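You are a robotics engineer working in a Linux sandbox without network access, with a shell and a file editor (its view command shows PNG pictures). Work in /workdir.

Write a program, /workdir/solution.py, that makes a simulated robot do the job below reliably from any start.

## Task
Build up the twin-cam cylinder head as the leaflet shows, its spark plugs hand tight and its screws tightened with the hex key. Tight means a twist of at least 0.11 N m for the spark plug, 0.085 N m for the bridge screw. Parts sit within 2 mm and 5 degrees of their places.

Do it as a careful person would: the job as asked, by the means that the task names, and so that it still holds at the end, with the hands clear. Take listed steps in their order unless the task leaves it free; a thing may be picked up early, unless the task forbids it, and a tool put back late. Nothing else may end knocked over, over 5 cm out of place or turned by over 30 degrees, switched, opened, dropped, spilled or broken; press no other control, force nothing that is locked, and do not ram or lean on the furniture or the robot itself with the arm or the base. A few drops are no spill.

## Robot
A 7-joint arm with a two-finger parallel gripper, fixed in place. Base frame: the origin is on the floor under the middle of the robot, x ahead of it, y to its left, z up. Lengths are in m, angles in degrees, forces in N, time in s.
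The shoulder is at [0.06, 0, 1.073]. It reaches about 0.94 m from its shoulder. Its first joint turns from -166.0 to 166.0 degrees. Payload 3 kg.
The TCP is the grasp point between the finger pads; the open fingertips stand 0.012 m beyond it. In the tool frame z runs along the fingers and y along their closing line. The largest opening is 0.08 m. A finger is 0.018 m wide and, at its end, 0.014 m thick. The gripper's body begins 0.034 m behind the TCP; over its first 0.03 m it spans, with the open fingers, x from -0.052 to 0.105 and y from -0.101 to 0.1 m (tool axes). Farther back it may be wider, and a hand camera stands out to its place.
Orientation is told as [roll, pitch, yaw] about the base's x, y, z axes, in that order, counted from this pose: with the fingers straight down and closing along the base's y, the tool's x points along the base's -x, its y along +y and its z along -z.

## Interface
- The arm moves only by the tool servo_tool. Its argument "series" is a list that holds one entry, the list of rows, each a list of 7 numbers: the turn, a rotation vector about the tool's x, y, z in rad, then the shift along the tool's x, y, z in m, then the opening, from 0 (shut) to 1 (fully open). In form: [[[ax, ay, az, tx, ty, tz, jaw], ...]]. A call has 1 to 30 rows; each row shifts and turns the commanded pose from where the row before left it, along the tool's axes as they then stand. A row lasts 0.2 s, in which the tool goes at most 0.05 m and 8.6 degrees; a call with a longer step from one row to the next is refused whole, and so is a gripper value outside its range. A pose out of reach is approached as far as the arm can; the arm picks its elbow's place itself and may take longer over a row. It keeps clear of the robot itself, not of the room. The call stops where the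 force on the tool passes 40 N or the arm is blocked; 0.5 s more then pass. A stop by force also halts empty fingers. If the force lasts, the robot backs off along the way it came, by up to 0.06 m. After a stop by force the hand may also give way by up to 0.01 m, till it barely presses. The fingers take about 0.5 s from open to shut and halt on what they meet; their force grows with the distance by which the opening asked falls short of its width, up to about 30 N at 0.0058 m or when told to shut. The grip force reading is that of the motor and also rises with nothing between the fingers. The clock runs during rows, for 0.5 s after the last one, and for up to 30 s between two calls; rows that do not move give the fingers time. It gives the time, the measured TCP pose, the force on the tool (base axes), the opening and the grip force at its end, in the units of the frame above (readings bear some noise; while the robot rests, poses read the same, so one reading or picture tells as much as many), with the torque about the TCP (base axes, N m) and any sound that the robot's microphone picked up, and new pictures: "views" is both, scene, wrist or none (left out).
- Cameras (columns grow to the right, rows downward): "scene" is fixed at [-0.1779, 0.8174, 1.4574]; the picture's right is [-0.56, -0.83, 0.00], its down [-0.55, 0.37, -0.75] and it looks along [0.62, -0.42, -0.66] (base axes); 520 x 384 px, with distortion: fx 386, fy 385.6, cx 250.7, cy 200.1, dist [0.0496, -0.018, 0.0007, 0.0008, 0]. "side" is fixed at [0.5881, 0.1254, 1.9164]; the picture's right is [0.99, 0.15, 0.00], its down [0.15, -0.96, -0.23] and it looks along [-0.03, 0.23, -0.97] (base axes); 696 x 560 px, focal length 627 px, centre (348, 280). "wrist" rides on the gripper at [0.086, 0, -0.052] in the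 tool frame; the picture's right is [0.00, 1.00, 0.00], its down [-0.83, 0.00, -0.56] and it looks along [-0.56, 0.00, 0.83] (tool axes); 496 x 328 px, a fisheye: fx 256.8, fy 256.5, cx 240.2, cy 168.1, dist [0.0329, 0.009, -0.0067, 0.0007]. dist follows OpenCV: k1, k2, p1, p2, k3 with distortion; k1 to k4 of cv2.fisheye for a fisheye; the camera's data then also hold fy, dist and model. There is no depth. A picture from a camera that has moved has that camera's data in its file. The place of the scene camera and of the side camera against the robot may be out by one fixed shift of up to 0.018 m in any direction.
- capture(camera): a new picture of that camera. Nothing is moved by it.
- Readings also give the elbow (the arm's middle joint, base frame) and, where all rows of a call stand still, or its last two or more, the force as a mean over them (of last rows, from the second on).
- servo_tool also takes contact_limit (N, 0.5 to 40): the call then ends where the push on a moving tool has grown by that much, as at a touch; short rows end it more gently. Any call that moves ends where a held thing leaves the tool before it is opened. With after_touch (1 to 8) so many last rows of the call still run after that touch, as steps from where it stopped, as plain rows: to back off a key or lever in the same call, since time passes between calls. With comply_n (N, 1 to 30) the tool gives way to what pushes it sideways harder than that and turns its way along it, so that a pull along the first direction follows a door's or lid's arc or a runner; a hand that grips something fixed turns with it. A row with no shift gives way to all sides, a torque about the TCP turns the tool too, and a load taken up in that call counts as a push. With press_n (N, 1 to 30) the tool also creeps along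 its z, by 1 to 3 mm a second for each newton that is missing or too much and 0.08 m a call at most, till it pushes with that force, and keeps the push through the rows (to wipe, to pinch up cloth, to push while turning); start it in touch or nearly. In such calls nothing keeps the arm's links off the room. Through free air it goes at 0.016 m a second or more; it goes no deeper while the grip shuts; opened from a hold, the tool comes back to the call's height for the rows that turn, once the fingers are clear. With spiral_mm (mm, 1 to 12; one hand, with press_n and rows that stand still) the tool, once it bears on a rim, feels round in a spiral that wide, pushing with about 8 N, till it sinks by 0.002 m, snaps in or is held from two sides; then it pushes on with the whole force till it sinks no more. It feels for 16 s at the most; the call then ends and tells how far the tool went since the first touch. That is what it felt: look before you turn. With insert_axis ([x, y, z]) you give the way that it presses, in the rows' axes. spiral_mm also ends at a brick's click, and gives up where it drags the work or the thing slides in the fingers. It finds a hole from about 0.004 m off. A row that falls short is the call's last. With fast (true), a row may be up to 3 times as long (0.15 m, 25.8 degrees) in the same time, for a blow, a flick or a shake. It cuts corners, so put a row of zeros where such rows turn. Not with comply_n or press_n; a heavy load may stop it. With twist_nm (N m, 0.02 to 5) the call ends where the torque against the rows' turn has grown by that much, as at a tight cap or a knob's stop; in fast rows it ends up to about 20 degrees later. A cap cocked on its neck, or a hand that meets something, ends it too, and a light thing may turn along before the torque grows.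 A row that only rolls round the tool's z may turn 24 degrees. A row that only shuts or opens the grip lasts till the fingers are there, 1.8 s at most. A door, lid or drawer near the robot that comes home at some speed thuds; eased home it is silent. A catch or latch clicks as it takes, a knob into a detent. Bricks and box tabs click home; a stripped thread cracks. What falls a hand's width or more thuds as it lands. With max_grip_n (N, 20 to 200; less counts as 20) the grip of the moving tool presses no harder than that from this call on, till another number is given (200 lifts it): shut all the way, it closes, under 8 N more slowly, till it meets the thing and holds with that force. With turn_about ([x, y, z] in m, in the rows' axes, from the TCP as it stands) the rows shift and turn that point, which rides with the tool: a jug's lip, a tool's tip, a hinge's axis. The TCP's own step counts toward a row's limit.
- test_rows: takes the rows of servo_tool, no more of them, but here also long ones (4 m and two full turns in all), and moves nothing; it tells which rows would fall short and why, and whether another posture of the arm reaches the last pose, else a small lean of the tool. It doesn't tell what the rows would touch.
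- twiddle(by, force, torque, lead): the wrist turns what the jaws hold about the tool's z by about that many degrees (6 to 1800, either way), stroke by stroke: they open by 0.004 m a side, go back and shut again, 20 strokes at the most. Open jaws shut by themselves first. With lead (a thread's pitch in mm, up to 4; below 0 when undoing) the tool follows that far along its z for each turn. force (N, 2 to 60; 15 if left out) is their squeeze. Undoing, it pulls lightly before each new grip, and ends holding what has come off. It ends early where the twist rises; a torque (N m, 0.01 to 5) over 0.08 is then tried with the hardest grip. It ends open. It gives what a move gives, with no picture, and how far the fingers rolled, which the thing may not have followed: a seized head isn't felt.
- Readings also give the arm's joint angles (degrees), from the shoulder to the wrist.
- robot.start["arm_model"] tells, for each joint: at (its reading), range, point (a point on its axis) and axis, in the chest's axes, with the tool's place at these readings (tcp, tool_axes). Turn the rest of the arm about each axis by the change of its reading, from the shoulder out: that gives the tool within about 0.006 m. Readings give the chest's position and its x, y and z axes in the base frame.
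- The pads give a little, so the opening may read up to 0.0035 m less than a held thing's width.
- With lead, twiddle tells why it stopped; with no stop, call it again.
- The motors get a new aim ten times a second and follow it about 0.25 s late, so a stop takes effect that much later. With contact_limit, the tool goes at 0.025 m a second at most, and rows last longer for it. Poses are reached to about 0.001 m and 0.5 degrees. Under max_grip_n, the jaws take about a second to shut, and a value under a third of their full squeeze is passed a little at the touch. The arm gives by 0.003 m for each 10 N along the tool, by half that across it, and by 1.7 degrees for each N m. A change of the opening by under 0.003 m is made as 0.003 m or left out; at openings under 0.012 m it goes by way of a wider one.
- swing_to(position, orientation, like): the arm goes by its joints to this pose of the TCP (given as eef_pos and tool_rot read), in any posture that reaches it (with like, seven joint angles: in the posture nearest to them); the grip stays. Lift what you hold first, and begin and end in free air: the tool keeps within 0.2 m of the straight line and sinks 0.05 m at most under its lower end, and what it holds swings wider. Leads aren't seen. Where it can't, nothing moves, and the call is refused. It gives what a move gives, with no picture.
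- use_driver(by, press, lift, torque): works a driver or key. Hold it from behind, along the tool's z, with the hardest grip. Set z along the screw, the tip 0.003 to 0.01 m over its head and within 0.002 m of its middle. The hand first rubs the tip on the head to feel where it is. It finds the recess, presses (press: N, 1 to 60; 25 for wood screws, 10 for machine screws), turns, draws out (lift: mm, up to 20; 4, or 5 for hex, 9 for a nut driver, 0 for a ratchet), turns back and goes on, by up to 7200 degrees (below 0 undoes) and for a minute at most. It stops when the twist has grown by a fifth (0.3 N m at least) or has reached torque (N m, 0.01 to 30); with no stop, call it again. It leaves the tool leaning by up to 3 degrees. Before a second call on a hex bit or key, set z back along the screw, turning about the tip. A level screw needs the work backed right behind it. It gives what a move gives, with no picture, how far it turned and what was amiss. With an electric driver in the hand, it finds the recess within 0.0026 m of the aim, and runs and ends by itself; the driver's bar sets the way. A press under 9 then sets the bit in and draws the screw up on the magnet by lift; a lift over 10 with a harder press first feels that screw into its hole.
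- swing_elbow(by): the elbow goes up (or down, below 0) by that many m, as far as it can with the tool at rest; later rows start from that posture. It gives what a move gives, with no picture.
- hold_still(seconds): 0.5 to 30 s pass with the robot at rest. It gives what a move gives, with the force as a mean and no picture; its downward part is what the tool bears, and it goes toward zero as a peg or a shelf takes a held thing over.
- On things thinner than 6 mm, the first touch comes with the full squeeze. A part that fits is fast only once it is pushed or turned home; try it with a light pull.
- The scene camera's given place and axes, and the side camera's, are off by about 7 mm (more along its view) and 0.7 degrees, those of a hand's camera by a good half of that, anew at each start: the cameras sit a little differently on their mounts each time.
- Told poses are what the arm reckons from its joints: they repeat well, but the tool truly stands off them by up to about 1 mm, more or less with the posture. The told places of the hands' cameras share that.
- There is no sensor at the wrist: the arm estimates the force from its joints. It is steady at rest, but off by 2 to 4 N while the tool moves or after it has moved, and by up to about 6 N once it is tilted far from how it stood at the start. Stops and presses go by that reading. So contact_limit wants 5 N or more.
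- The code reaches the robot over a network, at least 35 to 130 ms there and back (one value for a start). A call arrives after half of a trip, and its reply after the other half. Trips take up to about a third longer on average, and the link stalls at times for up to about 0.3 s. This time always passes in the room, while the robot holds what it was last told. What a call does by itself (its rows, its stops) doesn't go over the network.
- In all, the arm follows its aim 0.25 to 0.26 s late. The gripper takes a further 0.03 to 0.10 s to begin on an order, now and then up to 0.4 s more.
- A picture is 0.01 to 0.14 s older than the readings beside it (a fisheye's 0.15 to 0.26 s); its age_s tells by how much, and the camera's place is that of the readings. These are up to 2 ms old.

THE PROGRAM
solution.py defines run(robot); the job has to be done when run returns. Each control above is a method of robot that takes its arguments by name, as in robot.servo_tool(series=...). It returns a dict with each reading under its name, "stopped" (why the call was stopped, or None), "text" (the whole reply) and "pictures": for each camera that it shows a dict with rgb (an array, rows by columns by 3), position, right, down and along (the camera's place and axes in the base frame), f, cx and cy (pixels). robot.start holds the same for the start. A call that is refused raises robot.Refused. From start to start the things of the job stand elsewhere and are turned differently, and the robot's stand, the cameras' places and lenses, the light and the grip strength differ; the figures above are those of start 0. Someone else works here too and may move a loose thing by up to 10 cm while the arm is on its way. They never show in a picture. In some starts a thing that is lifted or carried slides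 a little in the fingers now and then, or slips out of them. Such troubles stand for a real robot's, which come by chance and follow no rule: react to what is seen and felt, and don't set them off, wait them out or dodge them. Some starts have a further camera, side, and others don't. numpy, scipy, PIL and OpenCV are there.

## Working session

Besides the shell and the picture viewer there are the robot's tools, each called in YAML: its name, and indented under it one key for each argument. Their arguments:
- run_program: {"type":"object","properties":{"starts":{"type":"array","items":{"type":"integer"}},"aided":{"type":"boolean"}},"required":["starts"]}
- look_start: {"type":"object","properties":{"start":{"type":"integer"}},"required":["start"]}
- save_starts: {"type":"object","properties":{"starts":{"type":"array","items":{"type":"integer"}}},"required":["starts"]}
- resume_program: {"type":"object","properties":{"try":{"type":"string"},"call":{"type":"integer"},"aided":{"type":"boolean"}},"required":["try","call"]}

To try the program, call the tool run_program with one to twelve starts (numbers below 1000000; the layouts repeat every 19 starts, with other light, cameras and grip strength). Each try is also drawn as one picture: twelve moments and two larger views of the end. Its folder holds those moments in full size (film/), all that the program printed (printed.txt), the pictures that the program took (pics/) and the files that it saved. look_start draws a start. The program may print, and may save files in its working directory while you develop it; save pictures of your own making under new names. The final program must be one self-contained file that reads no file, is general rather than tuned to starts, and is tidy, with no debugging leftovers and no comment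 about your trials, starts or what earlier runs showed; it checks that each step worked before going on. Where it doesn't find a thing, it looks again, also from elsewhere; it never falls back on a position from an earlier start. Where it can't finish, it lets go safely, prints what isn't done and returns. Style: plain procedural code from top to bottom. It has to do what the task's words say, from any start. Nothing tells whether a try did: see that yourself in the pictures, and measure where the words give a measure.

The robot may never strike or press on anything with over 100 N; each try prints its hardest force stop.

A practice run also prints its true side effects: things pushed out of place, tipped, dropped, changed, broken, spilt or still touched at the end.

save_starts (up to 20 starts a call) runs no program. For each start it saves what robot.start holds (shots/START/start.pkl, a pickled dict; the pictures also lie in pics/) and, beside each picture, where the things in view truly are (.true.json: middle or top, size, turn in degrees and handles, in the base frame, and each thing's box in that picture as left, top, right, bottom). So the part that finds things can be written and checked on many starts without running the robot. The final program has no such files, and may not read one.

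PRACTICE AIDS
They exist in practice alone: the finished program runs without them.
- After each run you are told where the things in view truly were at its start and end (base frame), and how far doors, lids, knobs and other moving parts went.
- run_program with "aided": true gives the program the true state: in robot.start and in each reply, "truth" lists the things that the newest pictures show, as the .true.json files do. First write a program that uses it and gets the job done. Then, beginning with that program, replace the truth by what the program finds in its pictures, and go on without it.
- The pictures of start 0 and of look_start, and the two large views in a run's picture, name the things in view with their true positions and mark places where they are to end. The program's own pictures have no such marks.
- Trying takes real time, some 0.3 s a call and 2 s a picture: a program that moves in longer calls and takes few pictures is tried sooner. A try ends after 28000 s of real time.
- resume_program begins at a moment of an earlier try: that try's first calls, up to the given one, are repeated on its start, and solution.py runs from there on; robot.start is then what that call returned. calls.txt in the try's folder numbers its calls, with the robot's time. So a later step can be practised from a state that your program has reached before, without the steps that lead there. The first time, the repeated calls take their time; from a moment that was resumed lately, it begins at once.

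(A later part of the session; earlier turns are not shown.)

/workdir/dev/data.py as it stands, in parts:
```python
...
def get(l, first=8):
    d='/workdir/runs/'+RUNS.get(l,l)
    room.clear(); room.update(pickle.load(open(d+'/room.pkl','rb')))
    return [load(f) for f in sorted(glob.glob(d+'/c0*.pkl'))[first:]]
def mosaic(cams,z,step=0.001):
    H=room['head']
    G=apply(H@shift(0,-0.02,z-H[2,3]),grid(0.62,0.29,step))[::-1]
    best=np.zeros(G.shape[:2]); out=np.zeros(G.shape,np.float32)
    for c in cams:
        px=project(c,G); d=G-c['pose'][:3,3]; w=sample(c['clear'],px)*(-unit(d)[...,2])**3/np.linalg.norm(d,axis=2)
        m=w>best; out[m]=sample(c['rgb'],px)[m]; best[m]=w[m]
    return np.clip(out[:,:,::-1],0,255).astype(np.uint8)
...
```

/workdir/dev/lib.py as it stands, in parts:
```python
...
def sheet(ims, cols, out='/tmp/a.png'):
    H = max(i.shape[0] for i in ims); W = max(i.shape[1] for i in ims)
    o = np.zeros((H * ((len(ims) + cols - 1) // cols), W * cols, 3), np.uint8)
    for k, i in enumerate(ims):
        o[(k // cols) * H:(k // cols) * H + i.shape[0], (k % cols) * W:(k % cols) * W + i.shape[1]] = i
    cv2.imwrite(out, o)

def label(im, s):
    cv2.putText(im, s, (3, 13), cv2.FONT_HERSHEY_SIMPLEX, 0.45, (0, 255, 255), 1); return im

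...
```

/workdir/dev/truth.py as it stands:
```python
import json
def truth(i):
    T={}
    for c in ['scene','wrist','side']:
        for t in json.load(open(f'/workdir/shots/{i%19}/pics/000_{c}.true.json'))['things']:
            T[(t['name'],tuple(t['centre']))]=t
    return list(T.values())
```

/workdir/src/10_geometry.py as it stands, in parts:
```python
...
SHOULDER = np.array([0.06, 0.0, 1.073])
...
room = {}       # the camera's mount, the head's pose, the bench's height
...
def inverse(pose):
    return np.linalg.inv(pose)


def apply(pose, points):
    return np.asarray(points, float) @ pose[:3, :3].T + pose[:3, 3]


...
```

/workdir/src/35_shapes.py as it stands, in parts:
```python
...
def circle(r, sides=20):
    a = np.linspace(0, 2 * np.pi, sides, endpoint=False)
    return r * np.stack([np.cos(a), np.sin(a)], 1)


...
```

```bash
cd /workdir; cat src/60_plan.py; cat dev/debug.py dev/mk.py dev/lib.py dev/data.py
```

```text
# ---------------------------------------------------------------- room for the hand

MAP = np.array([0.8, 0.5])      # half the size of the height map, in the head's frame; a cell is 1 mm wide
PLAY = 0.0035                   # how far an open finger stands off the thing that it takes or leaves


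def heights(thing):
    """The cells of the height map that a thing covers, and its heights there over the bench."""
    if thing.get('mapped') is not thing['pose']:
        pose = shift(*MAP, DECK) @ inverse(room['head']) @ thing['pose']
        corners = apply(pose, corners_of(thing['kind']))[:, :2]
        low, high = (np.clip(ends * 1000, 0, 2000 * MAP).astype(int) for ends in (corners.min(0), corners.max(0) + 0.002))
        cells = np.mgrid[low[0]:high[0], low[1]:high[1], 1000:1001].transpose(1, 2, 3, 0)[:, :, 0] / 1000
        top = 1 - cast(SHAPES[thing['kind']], apply(inverse(pose), cells), -pose[2, :3])[0]
        thing.update(mapped=thing['pose'], heights=(np.s_[low[0]:high[0], low[1]:high[1]], top))
    return thing['heights']


def relief(margin, without=None):
    """The height map of all things but one, each grown sideways by a margin."""
    level = np.zeros((2000 * MAP).astype(int), np.float32)
    for thing in things:
        if thing is not without and thing is not arm['load']:
            cells, top = heights(thing)
            level[cells] = np.maximum(level[cells], top)
    return cv2.dilate(level, cv2.getStructuringElement(cv2.MORPH_ELLIPSE, (int(2000 * margin) + 1,) * 2))


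def headroom(level, poses, points):
    """For each pose, the least height of its points over a height map."""
    poses = (shift(*MAP, DECK) @ inverse(room['head']) @ poses).astype(np.float32)
    at = poses[:, :3, :3] @ np.float32(points).swapaxes(-1, -2) + poses[:, :3, 3:]
    rows, columns = (np.clip(at[:, i] * 1000 + 0.5, 0, level.shape[i] - 1).astype(int) for i in (0, 1))
    return (at[:, 2] - level[rows, columns]).min(1)


def skin(low, high, step):
    """Points on the faces of a box that is given in mm."""
    axes = [np.linspace(a, b, int(np.ceil((b - a) / step)) + 1) for a, b in zip(low, high)]
    points = np.stack(np.meshgrid(*axes), -1).reshape(-1, 3)
    return points[((points == low) | (points == high)).any(1)] / 1000


FINGER = np.vstack([skin((-9, 0, -6), (9, 14.5, 12), 3.7), skin((-9, 6, -15), (9, 21, -9), 6), skin((-9, 4, -34), (9, 26, -20), 7)])
PALM = np.vstack([skin((-21, -101, -44), (21, 101, -34), 9), skin((-32, -101, -100), (32, 101, -46), 12),
                  skin((32, -19, -75), (105, 19, -34), 10), skin((-45, -45, -260), (45, 45, -100), 23)])
BALL = 0.06 * unit(skin((-1, -1, -1), (1, 1, 1), 0.7))


def fingers(opening):
    return np.vstack([(FINGER + opening / 2 * Y) * [1, side, 1] for side in (-1, 1)])


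def arm_headroom(level, joints):
    """The same for the arm's wrist and forearm."""
    points = chain(joints)[2]
    balls = [points[:, 5] + part * (points[:, 3] - points[:, 5]) for part in (0, 0.2, 0.4, 0.7, 1)]
    return headroom(level, np.tile(np.eye(4), (len(joints), 1, 1)), np.concatenate([b[:, None] + BALL for b in balls], 1))


def strain(joints):
    """Grows from zero as a posture comes near the ends of the joints' ranges."""
    low, high = np.array(arm['model']['range']).T
    low[3] = 18
    return (np.clip(1 - np.minimum(joints - low, high - joints) / 25, 0, 1) ** 2).sum(1)


# ---------------------------------------------------------------- ways to hold things
# A grip is the tool's pose in the thing's frame, the width there, a cost, and what it is good for.

FIT, CARRY, DRAG = range(3)


def grip(middle, closing, pointing, width, cost, use):
    """The pads' middle lies at a point given in mm. The hand may take it either way round."""
    pose = frame(np.array([np.cross(closing, pointing), closing, pointing]).T, np.array(middle) / 1000) @ shift(0, 0, -0.003)
    return [dict(pose=pose @ turn(Z, half), width=width / 1000, cost=cost, use=use) for half in (0, 180)]


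def slanted(degrees, toward=X):
    """Down the thing's z axis, leaning toward another of its axes."""
    return np.sin(np.radians(degrees)) * toward - np.cos(np.radians(degrees)) * Z


def corner(degrees):
    """How far a pad reaches beyond its middle, in mm, when the hand leans by this much."""
    return 9 * (abs(np.sin(np.radians(degrees))) + abs(np.cos(np.radians(degrees))))


def stem_grips(at, width, depths, fits):
    """Grips across a plug or a screw; the pads reach past its axis by one of the depths."""
    return [g for n, depth in enumerate(depths) for slant in (35, 45, 55, 70, 90, 110, 135)
            for g in grip((depth - corner(slant), 0, at), Y, slanted(slant), width,
                          1.5 * n + (abs(slant - 45) / 20 if fits and slant < 60 else 0), FIT if fits and slant < 60 and n < 2 else CARRY)]


def end_grips(length, depths):
    return [g for n, depth in enumerate(depths) for g in grip((depth - 11, 0, length / 2), Z, X, length, 3 + n, CARRY)]


def tappet_grips(width):
    return ([g for slant in (0, 10, 20, 30, 40) for g in grip((0, 0, 11.7 + corner(slant)), Y, slanted(slant), width, 0, FIT)]
            + [g for slant in (45, 90, 135) for g in grip((0, 0, 12), Y, slanted(slant), width, 1, CARRY)])


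def cam_grips():
    stations = [(-4, slant, 17.6, abs(slant) / 15, FIT) for slant in (0, -15, 15, -30, 30)]
    stations += [(at, 0, 17.6, 5, CARRY) for at in (-42, 42)]
    stations += [(at, slant, 22, 5, DRAG) for at in (-90, 90) for slant in (0, -20, 20, -40, 40)]
    return [dict(g, pose=turn(X, roll) @ g['pose']) for at, slant, width, cost, use in stations
            for g in grip((at, 0, 0), Y, slanted(slant), width, cost, use) for roll in range(0, 360, 6)]


GRIPS = {
    'plug': stem_grips(50, 12, (8.5, 6, 4), True) + stem_grips(27, 21, (8,), False) + end_grips(76, (7, 4)),
    'screw': stem_grips(27.7, 10, (3.9, 2.5), True) + stem_grips(12, 6, (2.7,), False) + end_grips(31, (4.5, 3)),
    'large tappet': tappet_grips(30),
    'small tappet': tappet_grips(26),
    'inlet cam': cam_grips(),
    'exhaust cam': cam_grips(),
    'bridge': [g for at in (0, -14, 14, -26, 26, -60, 60) for slant in (0, -15, 15, -30, 30, -45, 45)
               for g in grip((0, at, 3.5 + corner(slant)), X, slanted(slant, Y), 18, abs(at) / 12 + abs(slant) / 30, FIT if abs(at) < 30 else CARRY)],
    'key': [g for slant in (0, -15, 15, -30, 30, -45, 45) for g in grip((0, 0, -2), Y, slanted(slant), 16.5, 0, CARRY if slant else FIT)]
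           + [g for slant in (0, -20, 20, -40, 40) for g in grip((0, 0, 0), X, slanted(slant, Y), 73.5, 1, CARRY)],
}


def likenesses(kind, pose):
    """All poses in which a thing looks and fits just as in this one."""
    return np.array([pose @ turn(Z, a) for a in range(0, 360, 10 if kind in ROUND else 360 if kind in CAMS else 180)])


def opening_for(grip):
    return min(grip['width'] + 2 * PLAY, 0.08)


def ways_to_hold(thing, poses, numbers, maps):
    """For each of these grips that the hand can take on a thing in one of these poses: the least cost, and that pose."""
    grips = GRIPS[thing['kind']]
    which, number = (a.ravel() for a in np.meshgrid(np.arange(len(poses)), np.array(list(numbers), int)))
    tools = poses[which] @ np.array([g['pose'] for g in grips])[number]
    opening = np.array([opening_for(g) for g in grips])[number]
    cost = np.array([g['cost'] for g in grips])[number] + (angle(tools[:, :3, 2], -Z) / 35) ** 2 + 4 * np.abs(tools[:, 2, 1])
    good = (tools[:, 2, 2] < -0.55) & (np.abs(tools[:, 2, 1]) < 0.72)
    for each in np.unique(opening[good]):
        some = np.flatnonzero(good & (opening == each))
        good[some] = headroom(maps['tight'], tools[some], fingers(each)) > 0.0005
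        cost[some] += sum(headroom(maps[name], tools[some], fingers(each)) < 0 for name in ('close', 'wide'))
    some = np.flatnonzero(good)
    good[some] = headroom(maps['palm'], tools[some], PALM) > 0.002
    some = np.flatnonzero(good)
    if len(some):
        joints, reached = solve_joints(tools[some])
        good[some] = reached & (arm_headroom(maps['palm'], joints) > 0.01)
        cost[some] += 4 * strain(joints) + np.clip(1 - headroom(maps['wide palm'], tools[some], PALM) / 0.006, 0, 1.5)
    return {number[i]: (cost[i], poses[which[i]]) for i in np.argsort(-cost) if good[i]}


def maps_for(thing, with_it):
    """Height maps for the fingers, which may touch the thing, and for the palm, which must not."""
    return {'tight': relief(0.001, thing), 'close': relief(0.003, thing), 'wide': relief(0.007, thing),
            'palm': relief(0.004, None if with_it else thing), 'wide palm': relief(0.012, thing)}


def grips_for(kind, use):
    return [n for n, g in enumerate(GRIPS[kind]) if g['use'] <= use]
# ---- dev only
import pickle, base64, zlib, time
np.set_printoptions(suppress=True, linewidth=170)
_n = [0]
def save(name, obj):
    pickle.dump(obj, open(name + '.pkl', 'wb'))
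_look = look
def look(tag=''):
    cam = _look()
    _n[0] += 1
    save('c%03d%s' % (_n[0], tag), dict(cam, rgb=cam['rgb'].astype(np.uint8), clear=None, joints=arm['joints']))
    return cam
def mm(v):
    return np.round(np.array(v) * 1000, 1)
def say(tag, r=None):
    h = inverse(room['head']) @ arm['pose'] if 'head' in room else arm['pose']
    print(tag, 'head', mm(h[:3, 3]), 'F', arm['force'], 'open', round(arm['opening'] * 1000, 1), (r['stopped'] if r else ''), ('t=%.0f' % r['t'] if r else ''))
def unpack(s):
    return pickle.loads(zlib.decompress(base64.b64decode(s)))
_calls = [0]
_call = call
def call(name, **k):
    r = _call(name, **k)
    _calls[0] += 1
    return r
def checkpoint(name):
    save('cp_' + name, ({k: v for k, v in arm.items() if k != 'robot'}, room, things, _calls[0], _n[0]))
    print('checkpoint', name, 'call', _calls[0])
def restore(robot, cp):
    arm.update(cp[0], robot=robot); room.update(cp[1]); things[:] = cp[2]; _calls[0] = cp[3]; _n[0] = cp[4]
    take_readings(robot.start)
def tool_pose(place, zdir, xdir):
    z = unit(zdir); x = unit(xdir - (xdir @ z) * z)
    return frame(np.array([x, np.cross(z, x), z]).T, place)
def tail(r):
    return ' | '.join(l for l in r['text'].split('\n') if not l.startswith(('chest', 'elbow', 'joint angles', 'tool_rot', 'eef', 'wrist_f')))
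import sys, glob, pickle, base64, zlib, re
src = ''.join(open(f).read() for f in sorted(glob.glob('/workdir/src/[0-9]*.py')))
if len(sys.argv) > 1:
    src += '\n' + open('/workdir/dev/debug.py').read()
    for f in sys.argv[1:]:
        e = open(f).read()
        e = re.sub(r'LOAD\((.*?)\)', lambda m: 'unpack(%r)' % base64.b64encode(zlib.compress(open(m.group(1).strip('\'"'), 'rb').read())).decode(), e)
        src += '\n' + e
compile(src, 'solution.py', 'exec')
open('/workdir/solution.py', 'w').write(src.rstrip('\n') + '\n')
print(src.count('\n'), 'lines')
import glob, pickle, sys
import numpy as np
np.set_printoptions(suppress=True, linewidth=170)
for _f in sorted(glob.glob('/workdir/src/[0-9]*.py')):
    exec(compile(open(_f).read(), _f, 'exec'))

def load_old(f):
    c = pickle.load(open(f, 'rb')); cam = camera(c)
    cam.update(told=cam['pose'], opening=0.08, reading=frame(c['R'], c['tcp']))
    return cam

def draw(cam, items, scale=3, crop=None):
    im = cv2.resize(np.clip(cam['rgb'], 0, 255).astype(np.uint8)[:, :, ::-1], None, fx=scale, fy=scale, interpolation=cv2.INTER_CUBIC)
    allp = []
    for pts, col in items:
        px = project(cam, pts); allp.append(px)
        for p in px:
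            cv2.circle(im, tuple(np.round((p + 0.5) * scale - 0.5).astype(int)), 1, col, -1)
    if crop:
        m = np.vstack(allp); c = ((m.min(0) + m.max(0)) / 2 * scale).astype(int)
        im = np.pad(im, ((crop[1], crop[1]), (crop[0], crop[0]), (0, 0)))
        c = np.clip(c, 0, [496 * scale, 328 * scale]).astype(int)
        im = im[c[1] + crop[1] // 2:c[1] + crop[1] // 2 + crop[1], c[0] + crop[0] // 2:c[0] + crop[0] // 2 + crop[0]]
    return np.ascontiguousarray(im[::-1, ::-1])

def sheet(ims, cols, out='/tmp/a.png'):
    H = max(i.shape[0] for i in ims); W = max(i.shape[1] for i in ims)
    o = np.zeros((H * ((len(ims) + cols - 1) // cols), W * cols, 3), np.uint8)
    for k, i in enumerate(ims):
        o[(k // cols) * H:(k // cols) * H + i.shape[0], (k % cols) * W:(k % cols) * W + i.shape[1]] = i
    cv2.imwrite(out, o)

def label(im, s):
    cv2.putText(im, s, (3, 13), cv2.FONT_HERSHEY_SIMPLEX, 0.45, (0, 255, 255), 1); return im

def load(f):
    c = pickle.load(open(f, 'rb')); c['rgb'] = c['rgb'].astype(np.float32)
    return mount_camera(c)

def overlay(cam, shape, pose, scale=3, crop=None, col=(0, 255, 0)):
    m = outline_of(shape, apply(inverse(pose), cam['pose'][:3, 3]))
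    return draw(cam, [(apply(pose, m[:, :3]), col)], scale, crop)

def fit_dims(cams, build, dims, pose, axes_free=(1,1,1,1,1,1), n=4, reach=(4,3,2,2)):
    """optimise pose + dims; build(dims)->shape"""
    dims = np.array(dims, float)
    for rc in reach:
        shape = build(dims); seen = []
        for cam in cams:
            eye = apply(inverse(pose), cam['pose'][:3, 3])
            m = outline_of(shape, eye)
            px, ac, _, f = find_edges(cam, m, pose, rc)
            E = np.vstack([p['edges'] for p in shape])
            # derivative of mark position wrt dims through nearest point on the perturbed outline
            D = []
            for k in range(len(dims)):
                d2 = dims.copy(); d2[k] += 0.3
                m2 = outline_of(build(d2), eye)
                dist = np.linalg.norm(m[:, None, :3] - m2[None, :, :3], axis=2) + 0.01 * (1 - np.abs(m[:, 3:6] @ m2[:, 3:6].T))
                j = dist.argmin(1); v = m2[j, :3] - m[:, :3]; v -= m[:, 3:6] * (v * m[:, 3:6]).sum(1, keepdims=True)
                v[np.linalg.norm(v, axis=1) > 0.0007] = 0
                D.append(v / 0.3)
            seen.append((cam, m[f, :3], px[f], ac[f], np.array(D)[:, f] if len(dims) else np.zeros((0, f.sum(), 3))))
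        fr = np.array(axes_free, float)
        def res(x):
            P = pose @ nudge(x[:6] * fr)
            return np.concatenate([((project(c, apply(P, p + np.einsum('k,kni->ni', x[6:] * 1000, D))) - q) * a).sum(1) for c, p, q, a, D in seen] + [x * 30])
        r = least_squares(res, np.zeros(6 + len(dims)), loss='soft_l1', f_scale=0.5, x_scale=0.001)
        pose = pose @ nudge(r.x[:6] * fr); dims += r.x[6:] * 1000
    return pose, dims, np.median(np.abs(r.fun))
from lib import *
from truth import truth
RUNS={0:'019_start38',1:'018_start20',2:'018_start21',3:'019_start41',4:'018_start23',5:'019_start43',6:'018_start25',7:'018_start26',8:'020_start46',9:'020_start47',10:'019_start29',11:'019_start30',12:'019_start31',13:'019_start32',14:'019_start33',15:'019_start34',16:'019_start35',17:'019_start36',18:'019_start37'}
def get(l, first=8):
    d='/workdir/runs/'+RUNS.get(l,l)
    room.clear(); room.update(pickle.load(open(d+'/room.pkl','rb')))
    return [load(f) for f in sorted(glob.glob(d+'/c0*.pkl'))[first:]]
def mosaic(cams,z,step=0.001):
    H=room['head']
    G=apply(H@shift(0,-0.02,z-H[2,3]),grid(0.62,0.29,step))[::-1]
    best=np.zeros(G.shape[:2]); out=np.zeros(G.shape,np.float32)
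    for c in cams:
        px=project(c,G); d=G-c['pose'][:3,3]; w=sample(c['clear'],px)*(-unit(d)[...,2])**3/np.linalg.norm(d,axis=2)
        m=w>best; out[m]=sample(c['rgb'],px)[m]; best[m]=w[m]
    return np.clip(out[:,:,::-1],0,255).astype(np.uint8)
if __name__=='__main__':
    sheet([label(mosaic(get(int(l)),0.75,0.00125),l) for l in sys.argv[1:]],2)
```

```bash
cd /workdir; cat dev/pl.py dev/det.py dev/e15.py dev/e13.py; ls dev/det runs
```

```text
from data import *
import time
_d=pickle.load(open('../shots/0/start.pkl','rb'))
arm.update(model=_d['arm_model'],chest=np.array(_d['chest position']),load=None,jaw=1.0); take_readings(_d)
def world(l):
    r,t=pickle.load(open(f'/workdir/dev/det/{l}.pkl','rb')); room.clear(); room.update(r); things[:]=t
SEATS=[('plug',shift(x,0,-0.012),0.006) for x in (-PLUG_X,PLUG_X)]+[('large tappet',shift(x,CAM_Y,-0.0146),0.004) for x in BORE_X]+[('small tappet',shift(x,-CAM_Y,-0.0146),0.004) for x in BORE_X]+[('inlet cam',shift(0,CAM_Y,WALL),0),('exhaust cam',shift(0,-CAM_Y,WALL),0)]+[('bridge',shift(x,0,WALL),0) for x in (-WALL_X,WALL_X)]+[('screw',shift(x,y,0.0207),0.009) for x in (-WALL_X,WALL_X) for y in (-SCREW_Y,SCREW_Y)]
if __name__=='__main__':
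  for l in map(int,sys.argv[1:]):
    world(l); H=room['head']; t0=time.time(); out=[]
    for kind,seat,drop in SEATS:
        res=[]
        for t in of_kind(kind):
            if t['fitted']: continue
            pick=ways_to_hold(t,likenesses(kind,t['pose']),grips_for(kind,DRAG),maps_for(t,True))
            if not res: place=ways_to_hold(t,likenesses(kind,H@shift(0,0,drop)@seat),grips_for(kind,FIT),maps_for(t,False))
            d=min([pick[g][0]+place[g][0] for g in pick if g in place],default=99)
            c=min([pick[g][0] for g in pick if GRIPS[kind][g]['use']<=CARRY],default=99)
            res.append((d,c,min([pick[g][0] for g in pick],default=99),len(place),id(t),t))
        if not res: continue
        d,c,e,n,_,t=min(res)
        out.append(f'{kind[:3]}{d:.0f}' if d<99 else f'{kind[:3].upper()}[{c:.0f},{e:.0f},{n}]@{(apply(inverse(H),middle_of(kind,t["pose"]))[:2]*1000).round().astype(int)}')
        t.update(pose=H@seat,fitted=True)
    for t in of_kind('key'):
        p=ways_to_hold(t,likenesses('key',t['pose']),grips_for('key',CARRY),maps_for(t,True))
        out.append('key r=%.2f %s'%(radius(t['pose'][:3,3]),[round(min([p[g][0] for g in p if GRIPS['key'][g]['use']<=u],default=99)) for u in (FIT,CARRY)]))
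    print(l,round(time.time()-t0),' '.join(out),flush=True)
from data import *
import time
NAME={'spark plug':'plug','inlet camshaft':'inlet cam','exhaust camshaft':'exhaust cam','bearing bridge':'bridge','bridge screw':'screw','large tappet':'large tappet','small tappet':'small tappet'}
def detect(l):
    allc=get(l,0); learn_wood(allc[:8]); cams=allc[8:]; H=room['head']
    things[:]=[dict(kind='head',pose=H,fitted=True)]; LOG.clear()
    search(cams,dict(pose=H@shift(0,-0.02,-DECK),half=(0.62,0.29)))
    pickle.dump((dict(room),list(things)),open(f'/workdir/dev/det/{l}.pkl','wb'))
    return cams
def compare(l):
    out=[]; E=[]
    for t in truth(l):
        if t['name'] in NAME:
            k=NAME[t['name']]; c=[(middle_of(k,x['pose'])-t['centre'],x) for x in of_kind(k)]
            if not c: out.append(k+' NONE'); continue
            e,x=min(c,key=lambda i:np.linalg.norm(i[0])); E.append((k,e,t['tilt'],angle(x['pose'][:3,2],Z)))
    m=np.median([e[1] for e in E],0)
    for k,e,a,b in E:
        if np.linalg.norm(e-m)>0.0018 or abs(a-b)>3 or (k in CAMS and a>1): out.append(f'{k} {(1000*(e-m)).round(1)} tilt {a} {b:.0f}')
    return out
if __name__=='__main__':
    for l in map(int,sys.argv[1:]):
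        t=time.time(); detect(l)
        print(l,round(time.time()-t),'missing',missing(),compare(l),[(k,round(float(s),2),round(float(h),2)) for k,s,h,n in LOG if h<0.6 or s<0.7],flush=True)
def near(kind, xy):
    return min(of_kind(kind), key=lambda t: np.linalg.norm(apply(inverse(room['head']), middle_of(kind, t['pose']))[:2] - xy))
def rel(p): 
    h = inverse(room['head']) @ p
    return mm(h[:3, 3] + DECK * Z), np.round(Rotation.from_matrix(h[:3, :3]).as_euler('xyz', degrees=True), 1)
def again(t):
    m = middle_of(t['kind'], t['pose']); things[:] = [o for o in things if o is not t]
    travel(overhead(m, 0.2), 0.14); search([look('again')], dict(pose=shift(*m[:2], room['bench']), half=(0.15, 0.15)))
    print('  again', things[-1]['kind'], *rel(things[-1]['pose']), np.round(LOG[-1][1:], 2)); return things[-1]
def run(robot):
    restore(robot, LOAD('runs/021_start0/cp_seen.pkl'))
    H = room['head']
    b = near('bridge', (0.215, -0.01))
    for way, press, slant, op in (((0.025, 0), 6, 0, 0.06), ((-0.025, 0), 10, 0, 0.06), ((0, -0.025), 6, 0, 0.06), ((0.025, 0), 6, 30, 0.0), ((-0.025, 0), 6, 30, 0.06)):
        for _ in range(2):
            g = b['pose'] @ shift(0, 0, 0.018 + corner(slant) / 1000) @ turn(Z, 0 if (b['pose'] @ X[[0, 1, 2, 1]])[0] > 0 else 180) @ turn(Y, -slant) @ DOWN @ shift(0, 0, -0.003)
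            set_jaws(op); travel(shift(0, 0, 0.05) @ g, 0.14); cm = look('drag0')
            pose, sh = refit([cm], 'bridge', b['pose'], (10, 6, 4, 2)); print('hover', round(sh, 2), mm((pose - b['pose'])[:3, 3]))
            if sh > 0.4: break
            b = again(b)
        move(shift(0, 0, 0.008) @ g); print(touch(shift(0, 0, -0.004) @ g, 5), mm((arm['pose'] - g)[:3, 3]))
        p0 = arm['pose']; v = apply(frame(b['pose'][:3, :3]), (*way, 0))
        r = send(still(3) + rows_along([shift(v) @ p0], 0.004), press_n=press, insert_axis=(-arm['pose'][2, :3]).tolist()); say('drag', r); print(mm((arm['pose'] - p0)[:3, 3]), mm(v))
        move(shift(0, 0, 0.06) @ arm['pose']); old = b['pose']; b = again(b); print('  moved', mm((b['pose'] - old)[:3, 3]))
    s = near('screw', (0.035, -0.215)); print('screw', *rel(s['pose']))
    for skew, slant in ((40, 0), (-65, 30), (90, 0), (90, 45), (55, 45)):
        m = middle_of('screw', s['pose']); yaw = heading(s['pose'][:3, 2]) + skew
        yaw += 180 * (abs(wrap(yaw - azimuth(m))) > 90)
        g = shift(*m[:2], room['bench'] + 0.0008 + corner(slant) / 1000) @ turn(Z, yaw) @ turn(Y, -slant) @ DOWN @ shift(0, 0, -0.003) @ turn(Z, 180 * (slant > 0))
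        set_jaws(0.042); travel(shift(0, 0, 0.05) @ g, 0.14); move(shift(0, 0, 0.008) @ g); print(touch(g, 5), mm((arm['pose'] - g)[:3, 3])); look('skew0')
        say('skew %d' % skew, set_jaws(0)); move(shift(0, 0, 0.03) @ g); say('up'); look('skew1')
        touch(shift(0, 0, 0.001) @ g, 5); set_jaws(0.042); move(shift(0, 0, 0.05) @ g)
        s = again(s)
    s = near('plug', (0.1, -0.25)); print('plug', *rel(s['pose']))
    for skew, slant, at in ((45, 0, 0.045), (90, 0, 0.038), (-50, 30, 0.045)):
        m = apply(s['pose'], at * Z); yaw = heading(s['pose'][:3, 2]) + skew
        yaw += 180 * (abs(wrap(yaw - azimuth(m))) > 90)
        g = shift(*m[:2], room['bench'] + 0.0015 + corner(slant) / 1000) @ turn(Z, yaw) @ turn(Y, -slant) @ DOWN @ shift(0, 0, -0.003)
        op = 0.08 if skew == 90 else 0.055
        set_jaws(op); travel(shift(0, 0, 0.05) @ g, 0.14); move(shift(0, 0, 0.025) @ g); print(touch(g, 5), mm((arm['pose'] - g)[:3, 3])); look('skew0')
        say('skew %d' % skew, set_jaws(0)); move(shift(0, 0, 0.03) @ g); say('up'); look('skew1')
        g = shift(H[:3, 1] * 0.04 * (skew == 45)) @ g; move(shift(0, 0, 0.03) @ g)
        touch(shift(0, 0, 0.001) @ g, 5); set_jaws(op); move(shift(0, 0, 0.05) @ g)
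        s = again(s)
def run(robot):
    start_up(robot)
    print(find_head(), mm(room['head'][:3, 3]), round(heading(room['head'][:3, 0]), 2))
    save('room', dict(room))
    cams = survey(FIRST_ROWS)
    search(cams, dict(pose=room['head'] @ shift(0, -0.02, -DECK), half=(0.62, 0.29)))
    print(missing(), [(k, round(float(s), 2), round(float(h), 2)) for k, s, h, n in LOG if h < 0.6 or s < 0.7])
    checkpoint('seen')
dev/det:
0.pkl
1.pkl
10.pkl
11.pkl
12.pkl
13.pkl
15.pkl
16.pkl
17.pkl
18.pkl
2.pkl
3.pkl
4.pkl
6.pkl
7.pkl
8.pkl
9.pkl

runs:
002_start1
003_start2
004_start2
005_start0
005_start2
005_start4
005_start8
006_start2
007_start0
008_start0
009_start0
010_start0
011_start0
012_start0
013_start0
014_start0
015_start0
016_start0
017_start0
018_start19
018_start20
018_start21
018_start22
018_start23
018_start24
018_start25
018_start26
018_start27
018_start28
019_start29
019_start30
019_start31
019_start32
019_start33
019_start34
019_start35
019_start36
019_start37
019_start38
019_start41
019_start43
020_start46
020_start47
021_start0
021_start2
021_start33
021_start43
022_start0
023_start0
024_start0
```

View /workdir/start0/pics/000_scene.png

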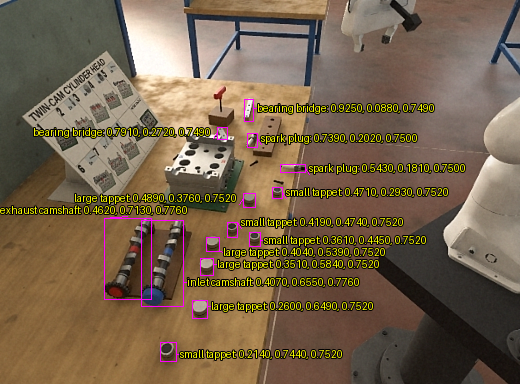

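```bash
cd /workdir/dev; export OMP_NUM_THREADS=1 OPENBLAS_NUM_THREADS=1; sed -i "s/5:'019_start43'/5:'021_start43'/; s/14:'019_start33'/14:'021_start33'/; s/0:'019_start38'/0:'021_start0'/; s/ *2:'018_start21'/2:'021_start2'/" data.py; head -3 data.py; cat truth.py; cat > mo.py <<'E'
from data import *
ims=[]
for l in sys.argv[1:]:
    cams=get(int(l)); im=mosaic(cams,0.75,0.0016); H=room['head']
    s=apply(inverse(H),SHOULDER); c=(int((s[0]+0.62)/0.0016),int((0.27-s[1])/0.0016))
    for r,col in ((0.797,(0,255,255)),(0.888,(0,0,255))): cv2.circle(im,c,int(r/0.0016),col,1)
    ims.append(label(im,l))
sheet(ims,2)
E
python3 mo.py 0 1 2 3 4 5 6 7 8 9; cp /tmp/a.png /tmp/b.png;  python3 mo.py 10 11 12 13 14 15 16 17 18
```

```text
from lib import *
from truth import truth
RUNS={0:'021_start0',1:'018_start20',2:'021_start2',3:'019_start41',4:'018_start23',5:'021_start43',6:'018_start25',7:'018_start26',8:'020_start46',9:'020_start47',10:'019_start29',11:'019_start30',12:'019_start31',13:'019_start32',14:'021_start33',15:'019_start34',16:'019_start35',17:'019_start36',18:'019_start37'}
import json
def truth(i):
    T={}
    for c in ['scene','wrist','side']:
        for t in json.load(open(f'/workdir/shots/{i%19}/pics/000_{c}.true.json'))['things']:
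            T[(t['name'],tuple(t['centre']))]=t
    return list(T.values())
```

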